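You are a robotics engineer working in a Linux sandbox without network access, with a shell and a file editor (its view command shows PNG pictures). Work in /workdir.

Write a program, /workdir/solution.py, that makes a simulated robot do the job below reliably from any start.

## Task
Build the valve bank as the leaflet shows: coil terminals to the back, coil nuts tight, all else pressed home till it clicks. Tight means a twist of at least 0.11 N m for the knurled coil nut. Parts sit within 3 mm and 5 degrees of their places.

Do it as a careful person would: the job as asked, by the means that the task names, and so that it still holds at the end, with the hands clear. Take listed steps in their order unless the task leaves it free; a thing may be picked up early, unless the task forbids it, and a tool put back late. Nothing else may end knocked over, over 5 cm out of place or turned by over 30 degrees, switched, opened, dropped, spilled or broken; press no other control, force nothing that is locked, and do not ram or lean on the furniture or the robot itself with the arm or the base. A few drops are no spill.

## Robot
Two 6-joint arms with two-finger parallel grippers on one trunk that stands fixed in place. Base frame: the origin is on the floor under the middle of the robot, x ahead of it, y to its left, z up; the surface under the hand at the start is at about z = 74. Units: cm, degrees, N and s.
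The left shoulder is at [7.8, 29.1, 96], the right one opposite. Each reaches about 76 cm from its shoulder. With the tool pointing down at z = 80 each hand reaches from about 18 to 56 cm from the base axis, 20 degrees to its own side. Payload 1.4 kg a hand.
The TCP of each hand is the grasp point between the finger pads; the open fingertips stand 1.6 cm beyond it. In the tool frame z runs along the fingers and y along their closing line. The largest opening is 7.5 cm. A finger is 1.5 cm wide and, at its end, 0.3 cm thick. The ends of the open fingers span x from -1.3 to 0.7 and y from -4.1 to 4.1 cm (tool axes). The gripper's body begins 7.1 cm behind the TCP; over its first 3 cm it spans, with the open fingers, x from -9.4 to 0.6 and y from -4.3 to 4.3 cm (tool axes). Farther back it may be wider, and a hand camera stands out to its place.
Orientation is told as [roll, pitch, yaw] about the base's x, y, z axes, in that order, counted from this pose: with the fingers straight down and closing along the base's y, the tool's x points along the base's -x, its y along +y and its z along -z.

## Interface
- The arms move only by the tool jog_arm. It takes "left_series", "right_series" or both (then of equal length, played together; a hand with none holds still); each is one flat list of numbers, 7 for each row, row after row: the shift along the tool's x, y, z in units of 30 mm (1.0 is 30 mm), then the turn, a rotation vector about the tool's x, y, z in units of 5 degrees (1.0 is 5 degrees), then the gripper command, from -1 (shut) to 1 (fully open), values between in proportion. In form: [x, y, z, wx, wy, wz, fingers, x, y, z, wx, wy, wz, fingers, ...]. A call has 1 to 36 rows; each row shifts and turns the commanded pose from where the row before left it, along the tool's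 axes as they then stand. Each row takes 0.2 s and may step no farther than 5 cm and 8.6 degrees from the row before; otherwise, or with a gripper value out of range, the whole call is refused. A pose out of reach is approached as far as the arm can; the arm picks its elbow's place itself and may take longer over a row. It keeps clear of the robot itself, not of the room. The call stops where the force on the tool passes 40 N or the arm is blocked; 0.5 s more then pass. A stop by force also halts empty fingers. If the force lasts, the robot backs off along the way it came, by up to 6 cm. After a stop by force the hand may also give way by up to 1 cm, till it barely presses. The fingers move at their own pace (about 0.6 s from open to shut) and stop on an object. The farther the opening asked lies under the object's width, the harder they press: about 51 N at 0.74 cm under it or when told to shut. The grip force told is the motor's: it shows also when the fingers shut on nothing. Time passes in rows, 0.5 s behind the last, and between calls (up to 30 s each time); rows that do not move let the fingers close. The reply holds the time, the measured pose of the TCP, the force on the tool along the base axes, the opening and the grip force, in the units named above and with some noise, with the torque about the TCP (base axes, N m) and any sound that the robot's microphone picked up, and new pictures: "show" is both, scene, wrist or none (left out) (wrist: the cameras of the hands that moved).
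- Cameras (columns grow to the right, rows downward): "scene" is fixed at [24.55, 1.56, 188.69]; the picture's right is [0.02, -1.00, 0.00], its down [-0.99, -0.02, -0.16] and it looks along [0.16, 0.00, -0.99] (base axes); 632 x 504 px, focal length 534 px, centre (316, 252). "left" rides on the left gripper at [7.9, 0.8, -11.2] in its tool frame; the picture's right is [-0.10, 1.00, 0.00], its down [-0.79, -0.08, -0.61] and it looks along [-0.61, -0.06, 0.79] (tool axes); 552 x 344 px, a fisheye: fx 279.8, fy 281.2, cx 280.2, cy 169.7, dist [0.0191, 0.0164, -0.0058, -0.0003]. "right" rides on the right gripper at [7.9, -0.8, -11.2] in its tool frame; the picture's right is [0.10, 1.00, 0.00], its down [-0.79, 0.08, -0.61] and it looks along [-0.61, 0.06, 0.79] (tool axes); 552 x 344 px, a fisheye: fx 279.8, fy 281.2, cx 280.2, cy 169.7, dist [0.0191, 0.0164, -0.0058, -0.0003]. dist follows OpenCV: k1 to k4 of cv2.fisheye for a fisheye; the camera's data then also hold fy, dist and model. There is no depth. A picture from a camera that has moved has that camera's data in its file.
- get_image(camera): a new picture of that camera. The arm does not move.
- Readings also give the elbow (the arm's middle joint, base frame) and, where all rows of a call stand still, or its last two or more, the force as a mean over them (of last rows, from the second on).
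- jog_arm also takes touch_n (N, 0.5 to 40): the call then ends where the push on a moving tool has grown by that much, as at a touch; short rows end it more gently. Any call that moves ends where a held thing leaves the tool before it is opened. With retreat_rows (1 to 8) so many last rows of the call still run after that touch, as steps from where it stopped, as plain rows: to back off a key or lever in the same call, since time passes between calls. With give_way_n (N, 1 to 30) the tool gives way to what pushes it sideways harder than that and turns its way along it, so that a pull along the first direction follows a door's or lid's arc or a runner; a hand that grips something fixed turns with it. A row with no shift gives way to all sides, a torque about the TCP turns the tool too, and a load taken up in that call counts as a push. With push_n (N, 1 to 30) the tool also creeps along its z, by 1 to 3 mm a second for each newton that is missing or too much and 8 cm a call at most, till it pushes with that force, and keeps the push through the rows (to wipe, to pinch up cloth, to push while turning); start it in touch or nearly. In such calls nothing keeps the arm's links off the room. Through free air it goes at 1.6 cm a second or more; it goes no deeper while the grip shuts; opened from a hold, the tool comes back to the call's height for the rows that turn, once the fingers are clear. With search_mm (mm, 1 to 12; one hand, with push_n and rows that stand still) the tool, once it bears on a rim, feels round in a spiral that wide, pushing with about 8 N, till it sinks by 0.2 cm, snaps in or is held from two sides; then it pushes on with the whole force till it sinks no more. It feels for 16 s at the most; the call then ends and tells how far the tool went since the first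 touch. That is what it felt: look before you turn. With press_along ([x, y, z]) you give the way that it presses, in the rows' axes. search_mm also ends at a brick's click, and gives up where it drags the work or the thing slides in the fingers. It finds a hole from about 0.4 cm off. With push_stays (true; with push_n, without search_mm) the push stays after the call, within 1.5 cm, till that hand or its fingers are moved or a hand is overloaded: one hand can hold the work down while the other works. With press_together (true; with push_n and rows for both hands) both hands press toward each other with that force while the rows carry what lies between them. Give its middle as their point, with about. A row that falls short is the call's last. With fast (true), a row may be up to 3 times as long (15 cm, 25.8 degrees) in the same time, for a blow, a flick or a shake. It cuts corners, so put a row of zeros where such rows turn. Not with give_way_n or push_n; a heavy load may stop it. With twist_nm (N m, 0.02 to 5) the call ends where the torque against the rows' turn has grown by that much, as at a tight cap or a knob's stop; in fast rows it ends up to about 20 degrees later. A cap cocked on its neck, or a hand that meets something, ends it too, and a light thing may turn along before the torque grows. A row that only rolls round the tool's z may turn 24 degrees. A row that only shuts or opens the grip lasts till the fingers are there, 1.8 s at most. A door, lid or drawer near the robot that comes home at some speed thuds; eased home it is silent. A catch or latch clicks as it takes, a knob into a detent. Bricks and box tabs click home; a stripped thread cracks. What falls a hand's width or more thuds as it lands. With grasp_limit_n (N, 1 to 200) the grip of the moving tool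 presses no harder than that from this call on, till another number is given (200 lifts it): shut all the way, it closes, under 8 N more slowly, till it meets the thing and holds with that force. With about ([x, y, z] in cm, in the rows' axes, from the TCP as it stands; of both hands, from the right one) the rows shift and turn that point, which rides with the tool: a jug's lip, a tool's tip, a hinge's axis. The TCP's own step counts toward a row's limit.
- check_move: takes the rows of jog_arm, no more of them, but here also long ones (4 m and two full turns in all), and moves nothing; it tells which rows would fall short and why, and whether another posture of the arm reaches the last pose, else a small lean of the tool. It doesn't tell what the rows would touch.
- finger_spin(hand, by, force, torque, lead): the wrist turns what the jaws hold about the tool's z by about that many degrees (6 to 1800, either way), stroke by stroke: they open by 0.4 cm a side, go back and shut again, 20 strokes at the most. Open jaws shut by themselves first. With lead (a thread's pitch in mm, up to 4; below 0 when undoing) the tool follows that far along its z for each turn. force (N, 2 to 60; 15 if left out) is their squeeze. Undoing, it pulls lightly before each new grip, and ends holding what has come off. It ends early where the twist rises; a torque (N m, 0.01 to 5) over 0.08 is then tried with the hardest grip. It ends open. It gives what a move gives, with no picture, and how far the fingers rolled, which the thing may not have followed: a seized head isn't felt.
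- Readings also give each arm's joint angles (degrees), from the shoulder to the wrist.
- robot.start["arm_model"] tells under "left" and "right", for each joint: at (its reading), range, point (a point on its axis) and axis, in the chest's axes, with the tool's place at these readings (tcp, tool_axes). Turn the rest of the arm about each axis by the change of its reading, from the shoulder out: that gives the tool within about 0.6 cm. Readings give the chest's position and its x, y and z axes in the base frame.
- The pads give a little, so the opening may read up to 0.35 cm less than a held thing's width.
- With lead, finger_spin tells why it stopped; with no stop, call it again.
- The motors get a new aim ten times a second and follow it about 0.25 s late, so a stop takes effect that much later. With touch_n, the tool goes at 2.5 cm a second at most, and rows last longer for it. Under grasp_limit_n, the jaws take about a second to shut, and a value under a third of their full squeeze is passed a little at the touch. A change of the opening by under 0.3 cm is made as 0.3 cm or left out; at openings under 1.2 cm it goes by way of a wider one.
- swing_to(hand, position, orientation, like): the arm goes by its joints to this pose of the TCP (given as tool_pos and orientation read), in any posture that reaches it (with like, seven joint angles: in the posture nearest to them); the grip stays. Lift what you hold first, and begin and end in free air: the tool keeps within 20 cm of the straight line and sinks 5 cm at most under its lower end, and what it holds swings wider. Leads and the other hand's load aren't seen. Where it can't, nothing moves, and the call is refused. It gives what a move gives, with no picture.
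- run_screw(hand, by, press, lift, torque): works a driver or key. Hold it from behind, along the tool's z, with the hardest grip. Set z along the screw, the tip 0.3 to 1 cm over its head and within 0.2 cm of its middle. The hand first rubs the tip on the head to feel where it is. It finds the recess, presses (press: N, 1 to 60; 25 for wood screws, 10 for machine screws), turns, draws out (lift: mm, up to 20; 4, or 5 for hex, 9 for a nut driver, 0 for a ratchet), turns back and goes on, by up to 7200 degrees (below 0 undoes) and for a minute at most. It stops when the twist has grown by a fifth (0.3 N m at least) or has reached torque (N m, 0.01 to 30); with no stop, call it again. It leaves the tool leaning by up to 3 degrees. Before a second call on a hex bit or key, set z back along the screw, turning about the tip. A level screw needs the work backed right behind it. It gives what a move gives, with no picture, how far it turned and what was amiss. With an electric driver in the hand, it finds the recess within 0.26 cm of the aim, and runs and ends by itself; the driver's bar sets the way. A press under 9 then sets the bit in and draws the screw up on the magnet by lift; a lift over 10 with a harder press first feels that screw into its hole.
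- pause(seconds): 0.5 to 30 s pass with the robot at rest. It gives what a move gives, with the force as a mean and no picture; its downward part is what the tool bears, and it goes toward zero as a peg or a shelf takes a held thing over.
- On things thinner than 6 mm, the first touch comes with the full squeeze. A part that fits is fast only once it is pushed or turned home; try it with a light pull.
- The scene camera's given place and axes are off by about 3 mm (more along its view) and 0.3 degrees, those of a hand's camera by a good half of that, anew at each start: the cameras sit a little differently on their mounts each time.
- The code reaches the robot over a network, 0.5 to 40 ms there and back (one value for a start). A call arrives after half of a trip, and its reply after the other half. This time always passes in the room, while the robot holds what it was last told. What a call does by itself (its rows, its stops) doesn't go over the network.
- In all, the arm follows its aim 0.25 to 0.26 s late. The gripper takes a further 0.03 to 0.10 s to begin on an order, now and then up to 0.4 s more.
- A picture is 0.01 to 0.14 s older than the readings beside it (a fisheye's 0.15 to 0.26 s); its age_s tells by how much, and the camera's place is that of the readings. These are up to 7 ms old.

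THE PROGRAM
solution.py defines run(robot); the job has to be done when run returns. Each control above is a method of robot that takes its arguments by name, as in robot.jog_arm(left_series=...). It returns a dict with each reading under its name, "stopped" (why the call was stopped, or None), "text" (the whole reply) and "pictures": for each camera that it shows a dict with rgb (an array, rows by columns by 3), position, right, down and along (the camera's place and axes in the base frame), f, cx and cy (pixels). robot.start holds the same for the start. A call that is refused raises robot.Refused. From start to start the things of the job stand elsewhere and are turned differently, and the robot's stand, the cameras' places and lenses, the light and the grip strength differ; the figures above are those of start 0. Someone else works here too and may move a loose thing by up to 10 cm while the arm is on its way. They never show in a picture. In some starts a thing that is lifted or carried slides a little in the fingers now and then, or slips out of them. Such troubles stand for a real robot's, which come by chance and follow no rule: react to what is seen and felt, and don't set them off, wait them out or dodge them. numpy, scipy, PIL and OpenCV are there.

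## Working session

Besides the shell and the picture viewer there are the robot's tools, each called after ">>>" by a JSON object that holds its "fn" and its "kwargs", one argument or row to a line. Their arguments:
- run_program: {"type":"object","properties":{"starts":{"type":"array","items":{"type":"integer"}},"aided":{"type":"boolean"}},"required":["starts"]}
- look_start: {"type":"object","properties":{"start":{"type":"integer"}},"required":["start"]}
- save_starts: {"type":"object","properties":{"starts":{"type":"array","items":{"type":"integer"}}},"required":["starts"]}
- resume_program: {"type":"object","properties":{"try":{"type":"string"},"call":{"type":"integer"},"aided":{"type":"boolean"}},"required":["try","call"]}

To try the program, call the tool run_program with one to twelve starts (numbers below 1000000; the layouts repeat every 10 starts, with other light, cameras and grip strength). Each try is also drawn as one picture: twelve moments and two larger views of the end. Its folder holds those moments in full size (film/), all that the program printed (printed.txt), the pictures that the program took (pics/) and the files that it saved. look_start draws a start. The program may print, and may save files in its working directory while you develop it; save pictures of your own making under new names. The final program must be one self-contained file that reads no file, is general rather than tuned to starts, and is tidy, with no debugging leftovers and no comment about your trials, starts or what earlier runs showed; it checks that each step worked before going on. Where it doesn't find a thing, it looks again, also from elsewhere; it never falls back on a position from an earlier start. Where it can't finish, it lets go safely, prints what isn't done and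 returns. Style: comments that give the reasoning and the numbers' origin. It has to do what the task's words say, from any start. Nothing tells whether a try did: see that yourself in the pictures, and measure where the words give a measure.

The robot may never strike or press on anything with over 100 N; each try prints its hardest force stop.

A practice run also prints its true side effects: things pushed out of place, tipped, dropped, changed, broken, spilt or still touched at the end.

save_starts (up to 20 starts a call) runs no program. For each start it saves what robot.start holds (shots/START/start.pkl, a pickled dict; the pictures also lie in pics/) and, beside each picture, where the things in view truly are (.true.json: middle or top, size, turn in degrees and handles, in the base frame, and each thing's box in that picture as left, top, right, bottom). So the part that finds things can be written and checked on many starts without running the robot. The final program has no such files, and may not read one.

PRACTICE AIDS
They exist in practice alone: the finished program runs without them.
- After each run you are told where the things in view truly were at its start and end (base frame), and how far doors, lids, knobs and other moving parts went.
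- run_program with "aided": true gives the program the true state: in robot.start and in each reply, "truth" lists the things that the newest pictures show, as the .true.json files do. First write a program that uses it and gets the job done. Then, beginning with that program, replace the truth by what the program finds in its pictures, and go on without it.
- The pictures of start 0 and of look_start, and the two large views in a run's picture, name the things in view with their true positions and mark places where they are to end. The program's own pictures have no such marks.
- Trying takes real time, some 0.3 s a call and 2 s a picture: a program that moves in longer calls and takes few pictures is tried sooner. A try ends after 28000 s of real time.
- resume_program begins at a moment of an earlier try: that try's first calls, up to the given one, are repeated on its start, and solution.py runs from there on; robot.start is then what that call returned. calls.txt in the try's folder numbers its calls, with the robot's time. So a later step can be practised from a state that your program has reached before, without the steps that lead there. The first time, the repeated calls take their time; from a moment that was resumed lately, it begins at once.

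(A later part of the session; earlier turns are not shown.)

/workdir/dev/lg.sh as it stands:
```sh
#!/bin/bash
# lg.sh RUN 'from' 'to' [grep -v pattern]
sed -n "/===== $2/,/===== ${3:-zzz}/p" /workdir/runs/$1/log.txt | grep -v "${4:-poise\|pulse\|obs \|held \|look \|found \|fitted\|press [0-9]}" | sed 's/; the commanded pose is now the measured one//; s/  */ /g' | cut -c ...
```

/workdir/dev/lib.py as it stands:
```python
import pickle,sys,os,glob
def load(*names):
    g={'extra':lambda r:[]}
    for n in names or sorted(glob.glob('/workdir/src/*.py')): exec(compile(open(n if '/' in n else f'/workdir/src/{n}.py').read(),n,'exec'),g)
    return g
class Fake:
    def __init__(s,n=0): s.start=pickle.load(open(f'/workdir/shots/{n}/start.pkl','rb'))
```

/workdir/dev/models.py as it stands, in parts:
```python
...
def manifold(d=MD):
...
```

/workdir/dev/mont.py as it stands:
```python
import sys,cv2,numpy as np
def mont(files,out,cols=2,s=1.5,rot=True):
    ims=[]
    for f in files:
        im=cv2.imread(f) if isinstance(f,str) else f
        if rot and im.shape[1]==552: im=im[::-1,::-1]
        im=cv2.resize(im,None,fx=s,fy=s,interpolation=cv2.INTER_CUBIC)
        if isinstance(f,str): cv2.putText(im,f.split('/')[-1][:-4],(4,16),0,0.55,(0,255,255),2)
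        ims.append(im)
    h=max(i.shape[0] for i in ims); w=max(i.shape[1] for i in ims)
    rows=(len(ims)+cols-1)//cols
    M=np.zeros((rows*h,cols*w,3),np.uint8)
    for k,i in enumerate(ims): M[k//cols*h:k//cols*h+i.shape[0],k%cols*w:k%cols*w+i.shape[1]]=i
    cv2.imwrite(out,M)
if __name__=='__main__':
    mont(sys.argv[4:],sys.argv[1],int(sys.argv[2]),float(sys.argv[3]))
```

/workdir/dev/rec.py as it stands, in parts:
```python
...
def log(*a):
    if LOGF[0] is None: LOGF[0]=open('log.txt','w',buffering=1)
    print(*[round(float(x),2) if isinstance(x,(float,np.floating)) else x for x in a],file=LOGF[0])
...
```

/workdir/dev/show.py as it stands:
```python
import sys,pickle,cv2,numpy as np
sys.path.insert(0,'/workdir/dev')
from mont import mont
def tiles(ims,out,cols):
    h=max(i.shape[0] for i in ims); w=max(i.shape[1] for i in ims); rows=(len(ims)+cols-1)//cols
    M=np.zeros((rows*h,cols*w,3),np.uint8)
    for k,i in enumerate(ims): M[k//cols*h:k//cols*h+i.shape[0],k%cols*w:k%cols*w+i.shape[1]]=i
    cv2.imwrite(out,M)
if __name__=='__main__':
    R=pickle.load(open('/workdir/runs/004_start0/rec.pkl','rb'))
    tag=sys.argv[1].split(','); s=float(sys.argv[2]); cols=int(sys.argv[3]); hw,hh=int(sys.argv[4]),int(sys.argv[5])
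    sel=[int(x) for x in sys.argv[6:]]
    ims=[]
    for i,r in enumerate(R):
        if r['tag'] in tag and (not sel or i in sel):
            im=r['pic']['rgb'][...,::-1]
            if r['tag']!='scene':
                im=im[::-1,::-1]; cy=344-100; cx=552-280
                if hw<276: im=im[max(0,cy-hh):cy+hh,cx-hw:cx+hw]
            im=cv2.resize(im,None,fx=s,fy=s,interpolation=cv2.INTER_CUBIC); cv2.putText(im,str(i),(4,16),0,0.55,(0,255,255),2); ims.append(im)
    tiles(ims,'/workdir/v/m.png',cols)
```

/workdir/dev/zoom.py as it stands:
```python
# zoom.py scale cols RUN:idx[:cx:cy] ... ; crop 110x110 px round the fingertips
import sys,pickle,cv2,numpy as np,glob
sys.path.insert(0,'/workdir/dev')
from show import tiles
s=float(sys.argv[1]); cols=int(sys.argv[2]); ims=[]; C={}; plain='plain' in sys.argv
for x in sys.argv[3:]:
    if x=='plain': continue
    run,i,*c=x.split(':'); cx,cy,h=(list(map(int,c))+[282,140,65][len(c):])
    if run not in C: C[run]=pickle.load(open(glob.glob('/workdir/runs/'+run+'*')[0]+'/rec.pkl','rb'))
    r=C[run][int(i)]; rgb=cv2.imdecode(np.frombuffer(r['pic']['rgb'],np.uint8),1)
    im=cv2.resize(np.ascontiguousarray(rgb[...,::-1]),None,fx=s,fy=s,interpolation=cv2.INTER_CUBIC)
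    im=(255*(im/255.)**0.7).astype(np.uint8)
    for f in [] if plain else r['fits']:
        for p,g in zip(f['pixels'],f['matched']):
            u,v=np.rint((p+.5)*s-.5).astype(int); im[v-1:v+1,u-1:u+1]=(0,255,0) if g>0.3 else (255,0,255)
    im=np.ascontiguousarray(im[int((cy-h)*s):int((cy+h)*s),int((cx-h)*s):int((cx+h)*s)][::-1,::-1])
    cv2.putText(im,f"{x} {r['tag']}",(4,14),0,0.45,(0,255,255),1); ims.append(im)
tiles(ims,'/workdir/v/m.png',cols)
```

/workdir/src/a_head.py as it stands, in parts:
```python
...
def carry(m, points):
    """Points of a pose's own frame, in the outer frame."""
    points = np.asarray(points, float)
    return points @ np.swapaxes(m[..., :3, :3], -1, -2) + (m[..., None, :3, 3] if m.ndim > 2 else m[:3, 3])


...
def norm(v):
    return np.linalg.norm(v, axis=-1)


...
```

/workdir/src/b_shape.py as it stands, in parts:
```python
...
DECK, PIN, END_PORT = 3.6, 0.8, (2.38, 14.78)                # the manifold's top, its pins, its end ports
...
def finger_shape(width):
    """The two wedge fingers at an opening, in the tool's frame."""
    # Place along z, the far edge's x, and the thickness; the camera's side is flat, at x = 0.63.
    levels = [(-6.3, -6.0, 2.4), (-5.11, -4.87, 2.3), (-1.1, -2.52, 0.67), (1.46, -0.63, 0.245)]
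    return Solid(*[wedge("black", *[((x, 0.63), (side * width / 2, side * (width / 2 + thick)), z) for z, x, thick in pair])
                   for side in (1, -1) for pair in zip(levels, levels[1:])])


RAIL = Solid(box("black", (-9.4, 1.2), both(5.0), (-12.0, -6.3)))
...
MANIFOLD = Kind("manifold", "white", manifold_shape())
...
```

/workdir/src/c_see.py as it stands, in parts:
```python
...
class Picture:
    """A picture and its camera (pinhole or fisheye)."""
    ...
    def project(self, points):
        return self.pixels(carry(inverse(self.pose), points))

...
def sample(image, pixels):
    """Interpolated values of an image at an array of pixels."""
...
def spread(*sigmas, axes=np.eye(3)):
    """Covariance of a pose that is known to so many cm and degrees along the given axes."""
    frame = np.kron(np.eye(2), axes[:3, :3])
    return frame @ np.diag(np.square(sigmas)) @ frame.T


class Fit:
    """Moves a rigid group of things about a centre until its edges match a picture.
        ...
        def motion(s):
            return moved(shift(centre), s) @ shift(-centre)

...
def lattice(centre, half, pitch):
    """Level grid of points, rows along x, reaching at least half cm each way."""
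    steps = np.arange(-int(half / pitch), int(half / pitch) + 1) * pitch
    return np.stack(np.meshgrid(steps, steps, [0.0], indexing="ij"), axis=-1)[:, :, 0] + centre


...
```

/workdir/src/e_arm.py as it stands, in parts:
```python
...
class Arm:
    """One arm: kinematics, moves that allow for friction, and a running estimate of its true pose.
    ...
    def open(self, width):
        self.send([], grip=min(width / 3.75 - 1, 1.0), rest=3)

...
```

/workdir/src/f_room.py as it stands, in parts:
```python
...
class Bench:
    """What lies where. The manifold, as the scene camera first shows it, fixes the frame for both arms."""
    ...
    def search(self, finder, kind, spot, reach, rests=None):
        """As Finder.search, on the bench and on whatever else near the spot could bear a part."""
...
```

View /workdir/v/m.png

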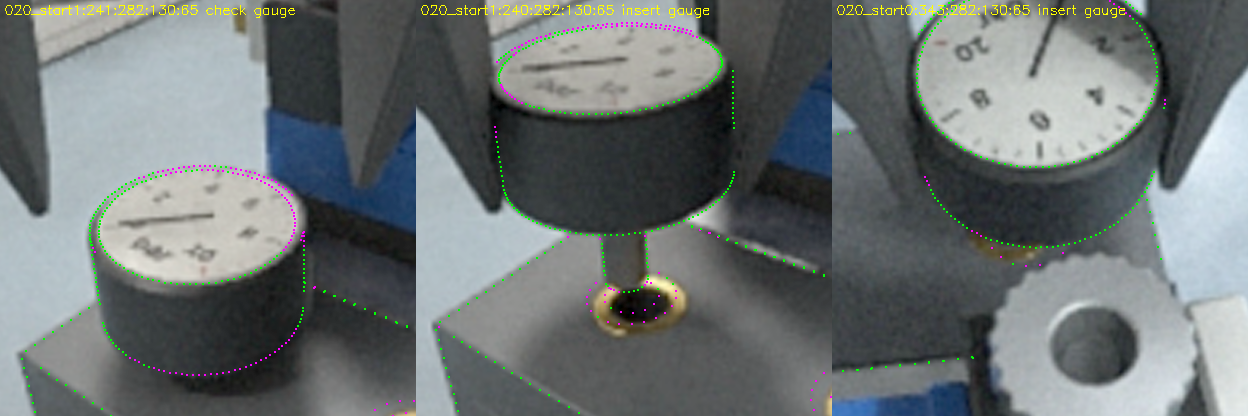

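```bash
cd /workdir/dev; cat > t6.py <<'E'
from lib import *
from show import tiles
G=load(); G['log']=lambda *a:None; globals().update(G)
np.set_printoptions(precision=2,suppress=True,linewidth=200)
ims=[]
def P(r):
    p=r['pic']; return Picture({**p,'rgb':cv2.imdecode(np.frombuffer(p['rgb'],np.uint8),1)},r.get('pose'))
for run in sys.argv[1:]:
  R=pickle.load(open(f'/workdir/runs/{run}/rec.pkl','rb')); M=Bench(P(R[0])).manifold.pose; n=int(run.split('start')[1])%10
  arms={s:Arm(Fake(n),s) for s in ('left','right')}
  for side,sg in (('left',1),('right',-1)):
    ks=[k for k,r in enumerate(R) if r['side']==side][:3]
    for k in ks[1:3]:
      r=R[k]; pic=P(r); c=carry(M,[0,8*sg,DECK]); place=M
      for reach,sp in ((30,1.0),(6,0.3)):
        f=Fit(pic,[(MANIFOLD.solid,place)],[(finger_shape(7.5),r['tool']),(RAIL,r['tool'])],c,spread(sp,sp,sp,2,2,2),reach); place=f.motion@place
      g=lattice([0,15*sg,DECK],4.5,0.03); im=sample(pic.rgb,pic.project(carry(place,g)))[::-1,::-1]
      hsv=im.astype(float); dark=(hsv.sum(axis=2)<0.6*np.median(hsv.sum(axis=2)[100:200,130:170]))
      brass=(hsv[...,0]-hsv[...,2]>25)&(hsv[...,0]>70); gg=g[::-1,::-1]; out=[]
      for x in (2.2,-2.2):
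        near=norm(gg[...,:2]-[x,14.9*sg])<1.4; pts=gg[brass&near][:,:2]
        if len(pts)>50:
            (cx,cy),rad=cv2.minEnclosingCircle(pts.astype('f4')); out+=[cx,cy,rad]
      print(run,side,k,round(f.share,2),np.array(out))
      if run==sys.argv[1]:
        im=np.ascontiguousarray(im[...,::-1]); im=(255*(im/255.)**0.7).astype(np.uint8); ims.append(im)
tiles(ims,'/workdir/v/m.png',4)
E
python3 t6.py 020_start0 020_start1 020_start7 020_start8
```

```text
020_start0 left 2 0.89 [ 2.07 14.91  0.88 -2.72 15.03  0.9 ]
020_start0 left 3 0.83 [ 1.98 14.95  0.85 -2.74 14.92  0.89]
020_start0 right 26 0.62 [  2.44 -14.75   0.9   -2.36 -14.72   0.89]
020_start0 right 27 0.78 [  2.45 -14.76   0.95  -2.32 -14.84   0.82]
020_start1 left 2 0.89 [ 2.03 15.05  1.   -2.69 15.02  0.98]
020_start1 left 3 0.77 [ 2.05 14.93  0.93 -2.73 14.88  0.92]
020_start1 right 11 0.79 [  2.44 -14.76   0.93  -2.35 -14.73   0.9 ]
020_start1 right 12 0.87 [  2.47 -14.81   1.    -2.32 -14.84   0.94]
020_start7 left 26 0.79 [ 2.   14.94  0.84 -2.7  15.02  0.93]
020_start7 left 27 0.61 [ 2.02 14.94  0.89 -2.74 14.92  0.86]
020_start7 right 2 0.72 [  2.42 -14.77   0.8   -2.33 -14.73   0.84]
020_start7 right 3 0.84 [  2.4  -14.82   0.89  -2.85 -15.09   0.59]
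020_start8 left 2 0.88 [ 1.97 15.09  0.83 -2.7  15.01  0.93]
020_start8 left 3 0.74 [ 2.02 14.93  0.9  -2.73 14.9   0.87]
020_start8 right 7 0.84 [  2.43 -14.73   0.88  -2.34 -14.73   0.89]
020_start8 right 8 0.89 [  2.39 -14.84   0.98  -2.67 -14.97   0.84]
```

View /workdir/v/m.png

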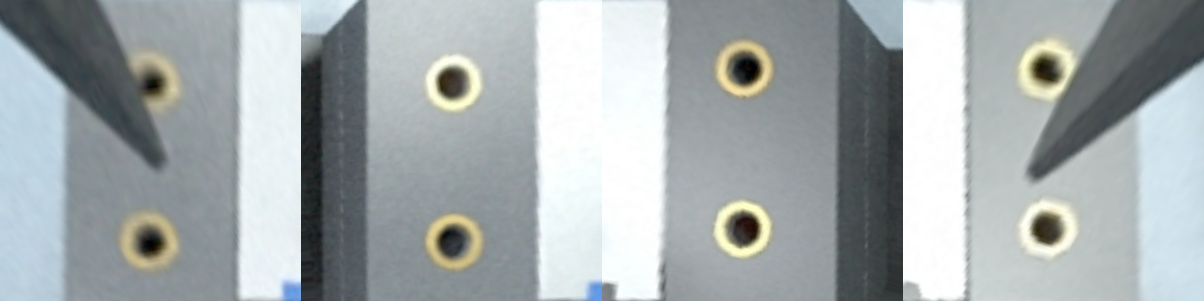

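```bash
cd /workdir; cat > dev/t7.py <<'E'
import sys,re,numpy as np,collections
D=collections.defaultdict(list)
for run in sys.argv[1:]:
    lean=None; L=open(f'/workdir/runs/{run}/log.txt').read().split('\n')
    for i,l in enumerate(L):
        m=re.search(r'pick (.*) ([LR]) \[(.*?)\] lean (\S+) yaw (\S+) w (\S+) \$ (\S+) (\S+) (\S+) (\S+)',l)
        if m: lean=round(float(m[4])/10)*10; p=m
        if l.strip().startswith('touch'):
            w=l.split()
            if w[1]=='True' and p[10]=='False': D[lean].append(float(w[3]))
            if 'landed' in L[i+1]: print(run[-1],i,p[1],p[2],p[3],'lean',lean,'w',p[6],'$',p[7],'skew',p[10],w[1:],re.sub(' +',' ',L[i+1]))
for k in sorted(D): print(k,len(D[k]),np.round(np.percentile(D[k],[10,25,50,75,90]),2))
E
python3 dev/t7.py 020_start0 020_start1 020_start7 020_start8
```

```text
1 140 nipple R  71.71 -35.9   74.87 lean 40 w 1.74 $ 6.2 skew False ['True', '0.03', '0.92']  landed [ 0.49 0.1 0.88 -0.09 -1.21 -0.21]
1 382 yellow valve L 66.07 14.96 75.1  lean 40 w 2.8 $ 8.42 skew False ['True', '0.28', '1.3']  landed [ 0.73 -0.32 1.04 -2.08 -2.03 -1.15]
7 366 green valve R 36.22 10.04 77.   lean 20 w 2.2 $ 0.4 skew False ['False', '0.61', '2.96']  landed [ 0.45 0.84 2.39 0.73 -0.87 -0.36]
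7 658 orange valve L 75.87 24.73 75.1  lean 60 w 0.78 $ 8.13 skew False ['False', '0.59', '1.85']  landed [ 0.51 -0.27 1.25 -0.25 -1.53 -0.29]
7 716 orange valve L 75.69 24.76 75.1  lean 60 w 0.78 $ 7.92 skew False ['False', '0.59', '1.73']  landed [ 0.51 -0.08 1.15 0.27 -0.49 0.23]
7 766 orange valve L 75.52 24.79 75.1  lean 60 w 0.78 $ 7.71 skew False ['False', '0.59', '2.78']  landed [ 0.78 -0.02 2.2 0.58 -1.29 0.55]
7 1368 coil L 29.91  7.15 75.27 lean 0 w 2.14 $ 0.11 skew False ['True', '0.07', '2.48']  landed [ 0.85 -0.79 2.44 1.42 0.15 0.17]
7 1437 coil L 29.94  6.84 75.26 lean 0 w 2.14 $ 0.11 skew False ['True', '0.07', '2.3']  landed [ 1.01 -0.87 2.34 -0.06 3.39 0.39]
7 1514 coil R 31.28  6.89 75.27 lean 10 w 2.14 $ 0.0 skew False ['False', '0.46', '2.8']  landed [ 0.37 0.73 2.36 -0.32 0.09 0.03]
8 513 yellow valve R  29.16 -11.1   77.   lean 20 w 2.2 $ 0.11 skew False ['False', '0.61', '2.89']  landed [ 0.87 0.57 2.36 1.31 -1.9 0.9 ]
8 571 yellow valve R  29.17 -11.09  77.   lean 20 w 2.2 $ 0.11 skew False ['False', '0.61', '2.9']  landed [ 0.96 0.56 2.38 1.78 -1.8 0.72]
8 700 orange valve L 31.69 23.22 75.1  lean 0 w 2.8 $ 0.11 skew False ['True', '0.1', '2.12']  landed [ 0.93 -0.24 2.03 -0.75 0.21 0.16]
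8 757 orange valve L 31.81 23.2  75.1  lean 0 w 2.8 $ 0.16 skew False ['True', '0.1', '2.15']  landed [ 0.92 -0.48 2.08 1.19 -0.02 -0.54]
8 812 orange valve L 31.82 23.28 75.1  lean 0 w 0.78 $ 0.11 skew False ['True', '0.1', '0.95']  landed [ 0.53 0.28 0.88 1.87 1.13 -0.42]
8 1409 coil L 35.18 -0.5  75.26 lean 0 w 2.14 $ 0.11 skew False ['True', '0.07', '2.58']  landed [ 0.78 -0.73 2.52 0.61 -0.16 0.06]
8 1460 coil L 43.71 20.75 75.26 lean 0 w 2.14 $ 0.11 skew False ['True', '0.07', '2.43']  landed [ 1.11 -0.19 2.39 -0.89 -0.22 0.32]
-30 22 [0.12 0.15 0.2  0.26 0.35]
-20 2 [0.19 0.2  0.22 0.23 0.24]
0 10 [0.01 0.27 2.13 2.4  2.49]
10 9 [-0.1  -0.08  0.02  0.03  0.03]
20 6 [-0.34 -0.24 -0.1  -0.08 -0.06]
30 6 [-0.1   0.04  0.07  0.09  0.39]
40 27 [-0.16  0.01  0.07  0.14  0.24]
50 3 [-0.16 -0.12 -0.05  0.07  0.14]
```

```bash
cd /workdir; W=150 dev/lg.sh 020_start7 'coil on the yellow' 'coil on the orange' 'pulse\|obs \|held \|found \|fitted\|lower\|survey' | head -24;  echo; W=150 dev/lg.sh 020_start8 'coil on the yellow' 'coil on the orange' 'pulse\|obs \|held \|found \|fitted\|lower\|survey' | head -12; echo; sed -n '1,/===== blue/p' runs/020_start8/log.txt | grep -v 'poise\|pulse\|obs \|held \|found \|fitted\|lower\|survey\|later' | cut -c1-150; sed -n '1,/===== blue/p' runs/020_start7/log.txt | grep -B4 SNAG | cut -c1-150
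```

```text
===== coil on the yellow valve 1356.9 1310.3 768
 pick coil L [64.39 12.31 75.27] lean 50.0 yaw -1.21 w 2.14 $ 1.78 13.09 True False
 look 99 pick coil 1363.3
 find coil 3.6 [-0.53 0. -0. ] 0
 pick coil L [64.25 12.36 75.27] lean 50.0 yaw -3.63 w 2.14 $ 1.78 13.09 True False
 look 100 pick coil 1366.6
 poise 1.19 [ 0.5 0.28 0. -0.66 -0.99 0.32] [ 0.02 0. -0.47 0.64 0.15 -0.13]
 poise 1.59 [ 0.13 0.07 0. -0.99 0.07 -0.76] [ 0.02 -0.2 -0.46 0.15 -0.15 0.14]
 poise 3.39 [ 0.56 -0.1 0. -1.63 -1.56 -0.76] [ 0.02 -0.2 -0.46 0.15 -0.15 0.14]
 poise 0.61 [ 0.09 0.25 0. 0.07 -0.07 0.15] [ 0.51 1.6 -0.48 -0.94 -0.83 0.3 ]
 poise 0.9 [-0.03 0.13 0. -0.39 0.29 -0.24] [ 0.04 -0.07 -0.4 0.35 0.18 -0.04]
 poise 0.25 [ 0.04 0.27 0. -0.37 0.26 -0.09] [ 0.02 -0.06 -0.45 0.12 0.11 -0.01]
 poise 0.3 [-0.01 0.03 0. -0.88 0.43 -0.73] [-0.01 -0.2 -0.47 0.25 0.01 0.04]
 poise 0.28 [-0.01 0.05 0. -0.88 0.45 -0.69] [ 0. -0.08 -0.44 0.16 0.09 -0.03]
 poise 0.27 [ 0.02 0.1 0. -0.87 0.43 -0.65] [ 0.01 -0.04 -0.49 0.14 0.07 0.01]
 poise 0.27 [-0.02 0.05 0. -0.87 0.46 -0.68] [-0.06 -0.06 -0.43 0.15 0.08 -0.02]
 poise 0.27 [-0.04 0.01 0. -0.87 0.44 -0.71] [-0.04 -0.04 -0.43 0.11 0.11 -0.04]
 poise 0.27 [-0.03 0.05 0. -0.88 0.45 -0.69] [-0. -0.05 -0.45 0.15 0.09 -0.03]
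 poise 0.27 [-0.02 0.08 0. -0.87 0.45 -0.67] [-0.01 -0.03 -0.49 0.14 0.08 0. ]
 poise 0.27 [-0.03 0.07 0. -0.87 0.45 -0.67] [-0.03 -0.05 -0.46 0.15 0.08 -0. ]
 touch False 0.73 0.94
 grasp coil width 2.15 2.14 53.6 [-0.11 0.1 -0.24 -0.77 0.7 -0.68]
 look 101 pick coil 1391.4
SNAG coil on the yellow valve out of reach

===== coil on the yellow valve 1453.3 1506.7 934
 pick coil L [61.16 11.51 75.27] lean 50.0 yaw 0.95 w 2.14 $ 1.78 14.41 True False
 look 113 pick coil 1527.3
 find coil 3.98 [-0.26 0.26 -0. ] 0
 pick coil L [61.1 11.7 75.27] lean 50.0 yaw -0.92 w 2.14 $ 1.78 14.41 True False
 look 114 pick coil 1530.5
 poise 0.83 [ 0.47 0.4 0. -0.15 -1.09 0.37] [ 0.09 0.06 -0.18 0.36 -0.13 -0.16]
 poise 1.18 [ 0.17 0.05 0. -1.02 -0.1 -0.65] [ 0.1 -0.04 -0.21 -0.19 -0.43 -0.08]
 poise 2.98 [ 0.66 -0.15 0. -1.71 -1.81 -0.65] [ 0.1 -0.04 -0.21 -0.19 -0.43 -0.08]
 poise 0.5 [-0.05 0.2 0. 0.36 -0.01 0.28] [ 0.41 1.34 1.01 -1.21 -0.76 0.02]
 poise 0.6 [-0.03 0.13 0. -0.09 0.03 0.22] [ 0.13 0.04 -0.2 0.25 -0.02 -0.12]
 poise 0.3 [ 0.04 0.32 0. -0.06 0.02 0.43] [ 0.1 0.04 -0.19 -0.07 -0.07 -0.02]

== early plate [68.35  6.68 74.9 ]
== drag plate [68.35  6.68 74.9 ] [-10.39  -6.     0.  ] 14.04
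    look 1 drag 40.8
    look 2 drag 47.1
    look 3 drag 55.5
    look 4 drag 65.7
      find plate 2.76 [-0.36  0.36 -0.  ] 0
    drag [-10.39  -6.     0.  ] [-0.19 -0.12 -0.36  0.84  0.59  0.53] [-7.5, 2.0, 2.5]
    dragged [-9.33 -5.3  -0.19  0.67 -1.21  2.63] [5.3, -0.6, 1.1]
== early nut [ 70.28 -55.92  74.61]
== drag nut [ 70.28 -55.92  74.61] [-8.   13.86  0.  ] 5.3
    look 6 drag 119.3
    look 7 drag 126.0
    look 8 drag 135.0
    look 9 drag 142.1
      find nut 2.28 [ 0.77 -0.77 -0.  ] 0
    drag [-8.   13.86  0.  ] [-0.25 -0.04 -0.4   0.66  0.3   0.84] [-5.1, 2.4, 2.6]
   !! ['stopped in row 4 (right hand): the force on the tool passed its limit at 40 N (the readings are from after the stop); the commanded pose is no
    dragged [-1.07  0.67 -1.04  0.55 -0.03  0.73] [-4.4, 0.9, 0.6]
== early plate [59.62  1.73 74.89]
   pick plate L [59.62  1.73 74.89] lean 33.98 yaw -93.87 w 2.2 $ 4.26 23.49 False True
    look 11 pick plate 195.2
      find plate 3.41 [ 0.    0.36 -0.  ] 0
   pick plate L [59.76  1.91 74.89] lean 33.98 yaw -95.23 w 2.2 $ 4.45 23.68 False True
    look 12 pick plate 198.9
      touch True 0.08 0.02
    grasp plate width 2.12 2.2 52.8 [-0.24 -0.1  -0.37  0.96  0.41 -0.37]
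    look 13 pick plate 206.9
    look 14 put 218.0
== early nut [ 70.54 -56.04  74.61]
== drag nut [ 70.54 -56.04  74.61] [-10.39   6.     0.  ] 5.3
    look 15 drag 252.3
      find nut 2.4 [ 0.31 -0.46 -0.  ] 0
    drag [-10.39   6.     0.  ] [-0.11  0.14 -0.33  0.27  0.39 -0.16] [-8.0, 3.0, 2.9]
   !! ['stopped in row 5 (right hand): the force on the tool passed its limit at 40 N (the readings are from after the stop); the commanded pose is no
    dragged [-0.91  0.68  0.15 -0.55 -1.5  -0.03] [-1.8, 0.5, 0.5]
== early nut [ 71.29 -56.78  74.61]
== drag nut [ 71.29 -56.78  74.61] [-10.39   6.     0.  ] 5.31
    look 17 drag 301.4
      find nut 2.42 [ 0.77 -0.61 -0.  ] 0
SNAG clearing the way out of reach
== early nut [ 71.29 -56.78  74.61]
== drag nut [ 71.29 -56.78  74.61] [-10.39   6.     0.  ] 5.31
    look 19 drag 342.8
      find nut 2.39 [ 0.92 -0.77 -0.  ] 0
SNAG clearing the way out of reach
== early nut [ 71.3  -56.78  74.61]
== drag nut [ 71.3  -56.78  74.61] [-10.39   6.     0.  ] 5.32
    look 21 drag 383.4
      find nut 2.03 [ 0.92 -0.77 -0.  ] 0
SNAG clearing the way out of reach
===== blue valve 241.4 384.9 274
   !! ['stopped in row 7 (right hand): the arm was blocked; the commanded pose is now the measured one']
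    look 15 put 236.5
      held 0 0.0 0.34 61 [ 0.02  0.    0.46 -0.78 -0.2  -0.  ]
      held 12 0.0 0.54 48 [-0.01  0.01  0.19 12.03  3.13  0.01]
SNAG clearing the way out of reach
```

```bash
cd /workdir; W=150 dev/lg.sh 020_start1 'nut on the green' 'stopper in the yellow' 'poise\|pulse\|held \|found [^n]\|fitted\|lower\|survey\|stroke\|screw\|press\|torque' | awk '!/found nut/||!s[$3$4]++' | head -64
```

```text
===== nut on the green valve 1539.5 854.4 866
 pick nut R [67.19 -9.13 74.61] lean 50.0 yaw 60.0 w 2.05 $ 7.58 11.56 True False
 look 127 pick nut 1562.6
 obs 1 20.7 reach 13 share 0.7 575 [-0.09 0.04 -0.29 0.11 0.22 -0.2 ]
 find nut 0.39 [0.31 0.92 0. ] 0
 obs 1 1.2 reach 19 share 0.6 113 [ 0.28 0.67 0.04 0.02 -0.06 0.01]
 pick nut L [ 28.49 -10.48 74.61] lean 30.0 yaw -120.0 w 2.05 $ 0.44 3.22 True False
 look 128 pick nut 1587.7
 find nut -2.05 [ 0.92 -1.22 0. ] 1
SNAG nut on the green valve the part is not where it was
 found nipple [ 33.29 -18.58 74.87] 2.14 0
 found nut [20.84 -5.08 74.61] 2.92 0
 found nut [67.19 -9.13 74.61] 2.13 0
 found nut [ 36.59 -31.48 74.61] 1.63 0
 pick nut R [67.19 -9.13 74.61] lean 50.0 yaw 60.0 w 2.05 $ 7.58 11.56 True False
 look 130 pick nut 1614.4
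 obs 1 20.7 reach 12 share 0.7 610 [ 0. 0.06 -0.25 0.12 0.06 -0.29]
 find nut 0.12 [0.46 0.92 0. ] 0
SNAG nut on the green valve the part is not where it was
 found nipple [ 33.29 -18.58 74.87] 2.14 0
 found nut [20.84 -5.23 74.61] 2.83 0
 pick nut L [20.84 -5.23 74.61] lean 40.0 yaw -150.0 w 2.05 $ 1.7 4.9 True False
 look 132 pick nut 1642.3
 find nut 1.08 [-1.84 -0.92 0. ] 0
 obs 1 1.2 reach 19 share 0.3 103 [-0.35 -0.18 0.1 -0.02 0.04 0. ]
SNAG nut on the green valve the part is not where it was
 found nipple [ 33.29 -18.58 74.87] 2.11 0
 pick nut R [ 36.59 -31.48 74.61] lean 40.0 yaw 75.0 w 2.05 $ 1.0 4.2 True False
 look 134 pick nut 1669.8
 find nut 1.79 [-0.31 -0.31 0. ] 0
 obs 1 1.2 reach 23 share 0.74 121 [-0.22 -0.03 -0.18 -0.06 0.15 0.02]
 pick nut R [ 36.45 -31.5 74.61] lean 40.0 yaw 80.89 w 2.05 $ 1.0 4.2 True False
 look 135 pick nut 1672.7
 obs 1 1.2 reach 22 share 0.57 126 [-0.06 0.03 -0.04 -0.02 0.07 0.01]
 touch True 0.04 0.02
 grasp nut width 1.95 2.05 57.2 [ 0.08 0.07 -0.04 -1.86 -1.13 0.62]
 look 136 pick nut 1682.9
 look 137 insert nut on the green valve 1691.9
 obs 1 20.7 reach 9 share 0.89 163 [-0.14 0.16 0.18 0.22 0.13 0.02]
 obs 2 5.0 reach 6 share 0.64 218 [-0.01 0.07 -0.01 -0.29 -0.09 0.28]
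 look 138 insert nut on the green valve 1700.6
 obs 1 20.7 reach 6 share 0.92 221 [-0.02 0.05 0.05 0.02 -0.04 -0.05]
 obs 2 5.0 reach 5 share 0.73 286 [-0.01 0.01 0.02 -0.01 -0.01 0.07]
 entry 1 [ 0.16 0.03 0.9 0.05 -0.81 0.11]
 pull 0.07 [ -0.19 -0.07 0.95 -0.61 1.28 -34.37] [-0.3, 0.0, -7.1]
 look 139 check nut on the green valve 1715.9
 obs 1 20.7 reach 10 share 0.73 376 [ 0.18 0.03 0.28 0.07 -0.01 -0.02]
 obs 2 5.0 reach 5 share 0.69 238 [ 0.01 -0.06 0.04 -0.31 -0.07 -0.15]
 look 140 check nut on the green valve 1737.7
 obs 1 20.7 reach 7 share 0.83 501 [-0.04 -0. -0.04 0.01 -0.02 -0.02]
 obs 2 5.0 reach 5 share 0.85 206 [-0. -0.06 0.03 0. -0.19 -0.25]
 off nut on the green valve [ 0.01 0.01 0.52 -0.38 -0.11 -0. ] [([55.7, 2.9, 84.4], 152.0, 2)]
 obs 1 20.7 reach 9 share 0.65 134 [-0.06 0.03 -0. 0.06 0.12 -0.05]
 obs 2 5.0 reach 6 share 0.75 214 [ 0.03 0.07 0.02 -0.43 -0.28 0.42]
 obs 1 20.7 reach 10 share 0.69 185 [-0.02 0.04 0.03 0.05 0.1 -0.06]
 obs 2 5.0 reach 6 share 0.82 304 [ 0.01 0. 0.02 -1.32 -0.03 0.08]
 obs 1 20.7 reach 10 share 0.7 180 [-0.03 -0.01 0.01 0. 0.06 -0.02]
 obs 2 5.0 reach 6 share 0.83 301 [-0.01 -0.03 0.05 -1.35 -0.02 -0.02]
 obs 1 20.7 reach 10 share 0.71 181 [-0.05 -0.03 0.02 -0.06 0.04 0.05]
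 obs 2 5.0 reach 6 share 0.84 299 [ 0.01 -0.03 0.03 -0.28 0.13 -0.07]
 obs 1 20.7 reach 10 share 0.71 182 [-0.03 -0.01 0.03 -0.04 0.04 0.03]
 obs 2 5.0 reach 6 share 0.85 297 [ 0.01 -0.03 0.03 -0.48 0.11 -0.06]
 obs 1 20.7 reach 10 share 0.72 178 [-0.05 -0.03 0. -0.08 0.04 0.05]
 obs 2 5.0 reach 6 share 0.87 293 [ 0.01 -0.02 0.03 -0.48 0.14 -0.03]
```

```bash
cd /workdir; python3 dev/zoom.py 2.4 4 020_start1:127 020_start1:130 020_start1:132 020_start7:$(sed -n 1,658p runs/020_start7/log.txt | grep look | tail -1 | awk '{print $2}')
```

```text
(no output)
```

View /workdir/v/m.png

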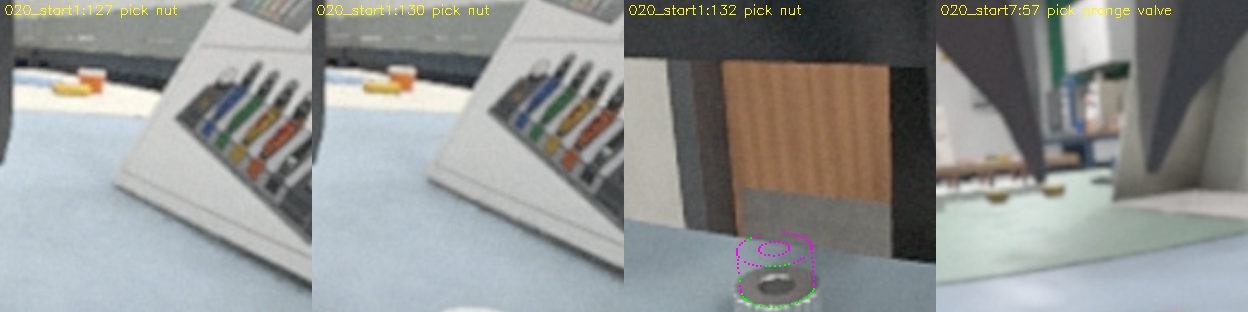

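```bash
cd /workdir; python3 dev/rv.py 020_start1 0.75 3 full 127 130 132; cp v/m.png v/a.png; python3 dev/rv.py 020_start7 0.75 3 full 56 57 61; python3 -c "
import cv2,numpy as np
a,b=cv2.imread('v/a.png'),cv2.imread('v/m.png'); cv2.imwrite('v/m.png',np.vstack([a,b]))"
```

```text
Traceback (most recent call last):
  File "<string>", line 3, in <module>
    a,b=cv2.imread('v/a.png'),cv2.imread('v/m.png'); cv2.imwrite('v/m.png',np.vstack([a,b]))
                                                                           ~~~~~~~~~^^^^^^^
ValueError: all the input array dimensions except for the concatenation axis must match exactly, but along dimension 1, the array at index 0 has size 1242 and the array at index 1 has size 1422
```

View /workdir/v/m.png

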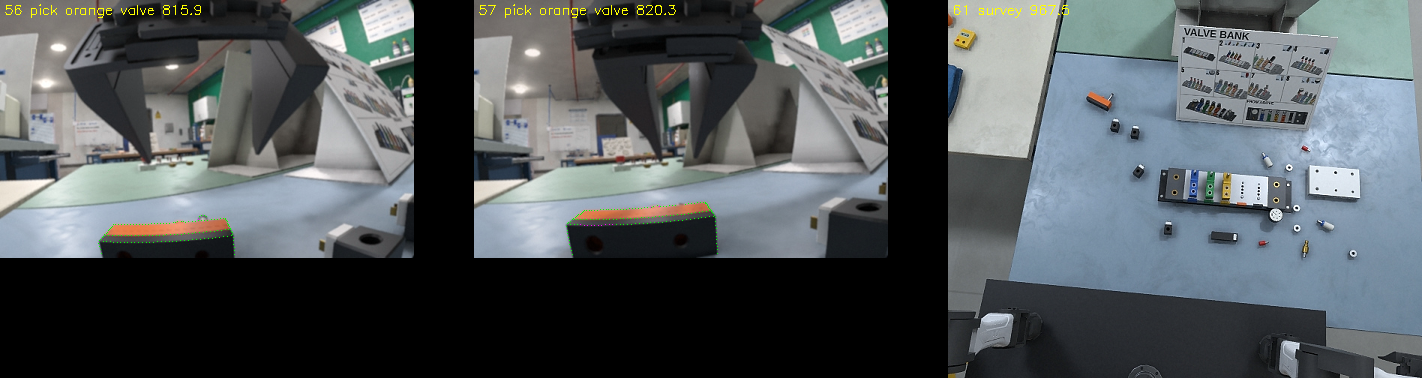

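View /workdir/v/a.png

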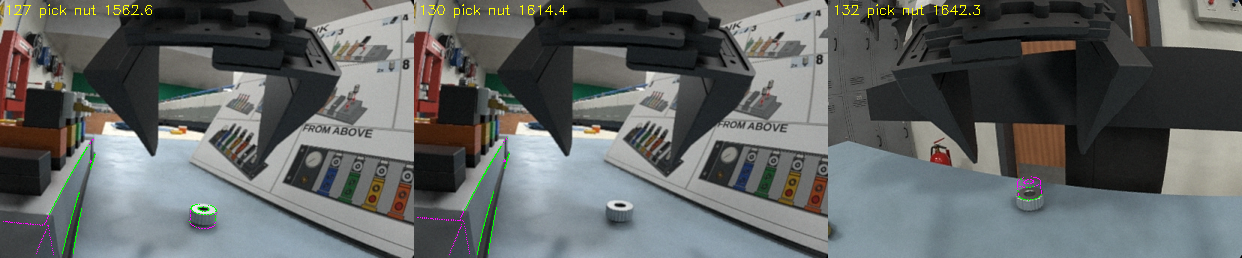

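```bash
cd /workdir; cat > dev/t8.py <<'E'
import sys,re,numpy as np
D=[]
for run in sys.argv[1:]:
    L=open(f'/workdir/runs/{run}/log.txt').read().split('\n')
    for i,l in enumerate(L):
        if l.strip().startswith('lower') and 'poise' in L[i+1] and 'poise' in L[i-1]:
            v=[float(x) for x in re.findall(r'-?\d+\.?\d*',l)]; a,b=[float(L[k].split()[1]) for k in (i-1,i+1)]
            D.append([v[1],v[3],v[0],a-b,v[0]/v[1]])
D=np.array(D)
for lo,hi in ((-3,-.6),(-.6,0),(0,.35),(.35,.6),(.6,1),(1,2),(2,9)):
  for r0,r1 in ((0,.75),(.75,2)):
    s=D[(D[:,0]>lo)&(D[:,0]<=hi)&(D[:,4]>r0)&(D[:,4]<=r1)]
    if len(s): print(lo,hi,'cm/deg',r0,len(s),'short deg',np.round(np.percentile(s[:,0]-s[:,1],[10,50,90]),2),'short cm',np.round(np.percentile(s[:,2]-s[:,3],[10,50,90]),2))
E
python3 dev/t8.py 020_start0 020_start1 020_start7 020_start8;  W=170 dev/lg.sh 020_start7 'stopper in the orange' 'back silencer' 'poise\|pulse\|obs \|found \|fitted\|lower\|survey\|later\|press 8' | head -48
```

```text
-3 -0.6 cm/deg 0 4 short deg [-0.56 -0.49 -0.14] short cm [-0.42 -0.32 -0.12]
-3 -0.6 cm/deg 0.75 20 short deg [-0.71 -0.56  0.17] short cm [-0.67 -0.53  0.85]
-0.6 0 cm/deg 0 11 short deg [-0.5  -0.19  0.44] short cm [-0.36 -0.19  0.25]
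-0.6 0 cm/deg 0.75 193 short deg [-0.38 -0.25 -0.11] short cm [-0.47 -0.31 -0.1 ]
0 0.35 cm/deg 0 14 short deg [-0.03  0.17  0.19] short cm [0.04 0.19 0.2 ]
0 0.35 cm/deg 0.75 76 short deg [-0.11  0.12  0.28] short cm [-0.01  0.24  0.32]
0.35 0.6 cm/deg 0 6 short deg [-0.22  0.01  0.13] short cm [-0.02  0.1   0.16]
0.35 0.6 cm/deg 0.75 153 short deg [-0.16  0.26  0.47] short cm [-0.06  0.31  0.59]
0.6 1 cm/deg 0 27 short deg [-0.31  0.03  0.19] short cm [-0.12  0.09  0.19]
0.6 1 cm/deg 0.75 187 short deg [-0.27  0.17  0.55] short cm [-0.16  0.25  0.76]
1 2 cm/deg 0 8 short deg [-0.38 -0.17  0.17] short cm [-0.17 -0.03  0.2 ]
1 2 cm/deg 0.75 96 short deg [-0.32  0.06  0.55] short cm [-0.22  0.11  0.73]
2 9 cm/deg 0 38 short deg [-0.24  0.98  2.06] short cm [-0.12  0.92  1.81]
2 9 cm/deg 0.75 95 short deg [-0.03  0.26  2.22] short cm [0.   0.25 2.34]
===== stopper in the orange valve 1855.8 3048.5 1572
 pick stopper R [ 63.76 -41.14 74.64] lean 30.0 yaw -15.26 w 2.82 $ 0.44 32.91 False False
 look 217 pick stopper 3057.0
 find stopper 2.19 [-0.37 -0.19 -0. ] 0
 pick stopper R [ 63.52 -41.28 74.64] lean 30.0 yaw -15.33 w 2.82 $ 0.44 32.91 False False
 look 218 pick stopper 3059.9
SNAG stopper in the orange valve the part is not where it was
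 pick stopper R [ 63.76 -41.14 74.64] lean 30.0 yaw -15.28 w 2.82 $ 0.44 32.91 False False
 look 220 pick stopper 3085.9
 find stopper 2.2 [-0.37 0. -0. ] 0
 pick stopper R [ 63.26 -41.04 74.64] lean 25.0 yaw -18.05 w 2.82 $ 0.5 32.59 False False
 look 221 pick stopper 3088.7
 touch True 0.16 -0.41
 grasp stopper width 2.73 2.82 54.2 [ 0.29 0.01 0.56 -0.23 -0.51 0.05]
 look 222 pick stopper 3097.6
 held 0 0.0 0.58 83 [ 0.71 -0.23 0.02 0.01 -0. -0. ]
 look 223 put 3107.1
 held 0 0.0 0.74 82 [-0. 0.01 0.03 0.08 -0.04 -0.06]
 pick stopper R [ 36.17 -21.02 74.64] lean -30.0 yaw 90.6 w 1.28 $ 1.78 7.2 True False
 look 224 pick stopper 3120.4
 find stopper 3.09 [ 0.37 -0.19 0. ] 0
 pick stopper R [ 36.54 -21.18 74.64] lean -20.0 yaw 85.4 w 1.28 $ 1.7 9.44 True False
 look 225 pick stopper 3123.5
 touch True 0.14 0.18
 grasp stopper width 1.15 1.28 53.7 [ 0.07 -0.02 -0.05 0.41 -0.24 -0.09]
 look 226 pick stopper 3132.2
 held 0 0.0 0.28 86 [-0.01 0.04 -0. 0.04 -0. -0.03]
 held -25 0.0 0.44 70 [ 0. 0.34 -0.83 24.97 -1.92 -0.15]
 look 227 insert stopper in the orange valve 3140.5
 held 0 0.0 0.47 67 [-0.02 -0.02 -0.01 -0.37 0.09 -0.03]
 look 228 insert stopper in the orange valve 3147.2
 held 0 0.0 0.54 64 [-0.01 -0. -0.07 -0.01 0.05 0. ]
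 entry 1 [ 0.25 -0.03 0.62 -1.11 -1.55 0.89]
 press 4 [ 45.44 -21.57 80.25] [0.1, 0.2, 7.8] 1.15 
 !! ['the right tool went since the first touch: [-0.02, -0.01, 0.0]']
 search [-0.09 0.24 1.02] 3168.5
 pressed stopper in the orange valve False False [-0.09 0.24 1.02 0.38 -0.81 90.39]
 look 229 insert stopper in the orange valve 3172.0
 held 0 0.0 0.53 61 [-0. -0.01 -0.17 -0.11 -0. 0. ]
 look 230 insert stopper in the orange valve 3177.6
 held 0 0.0 0.5 67 [-0. 0. 0.01 0.13 0.01 0. ]
 entry 1 [ 0.3 -0.03 0.92 -0.21 -0.74 1.3 ]
 press 4 [ 45.38 -21.73 80.09] [1.5, -0.6, 8.2] 1.15 
 !! ['the right tool went since the first touch: [-0.01, -0.01, 0.0]']
 search [-0.19 0.09 0.86] 3198.9
 pressed stopper in the orange valve False False [-0.19 0.09 0.86 2.34 0.7 90.51]
 look 231 insert stopper in the orange valve 3202.3
 held 0 0.0 0.65 63 [ 0.01 -0.01 0.17 -0.23 -0.04 0.01]
```

```bash
cd /workdir; python3 dev/zoom.py 3.6 4 020_start7:226:282:135:42 020_start7:228:282:135:42 020_start7:221:282:175:42 020_start7:218:282:175:42 020_start0:206:282:135:42 020_start0:208:282:135:42 020_start0:196:282:135:42 020_start0:197:282:135:42
```

```text
(no output)
```

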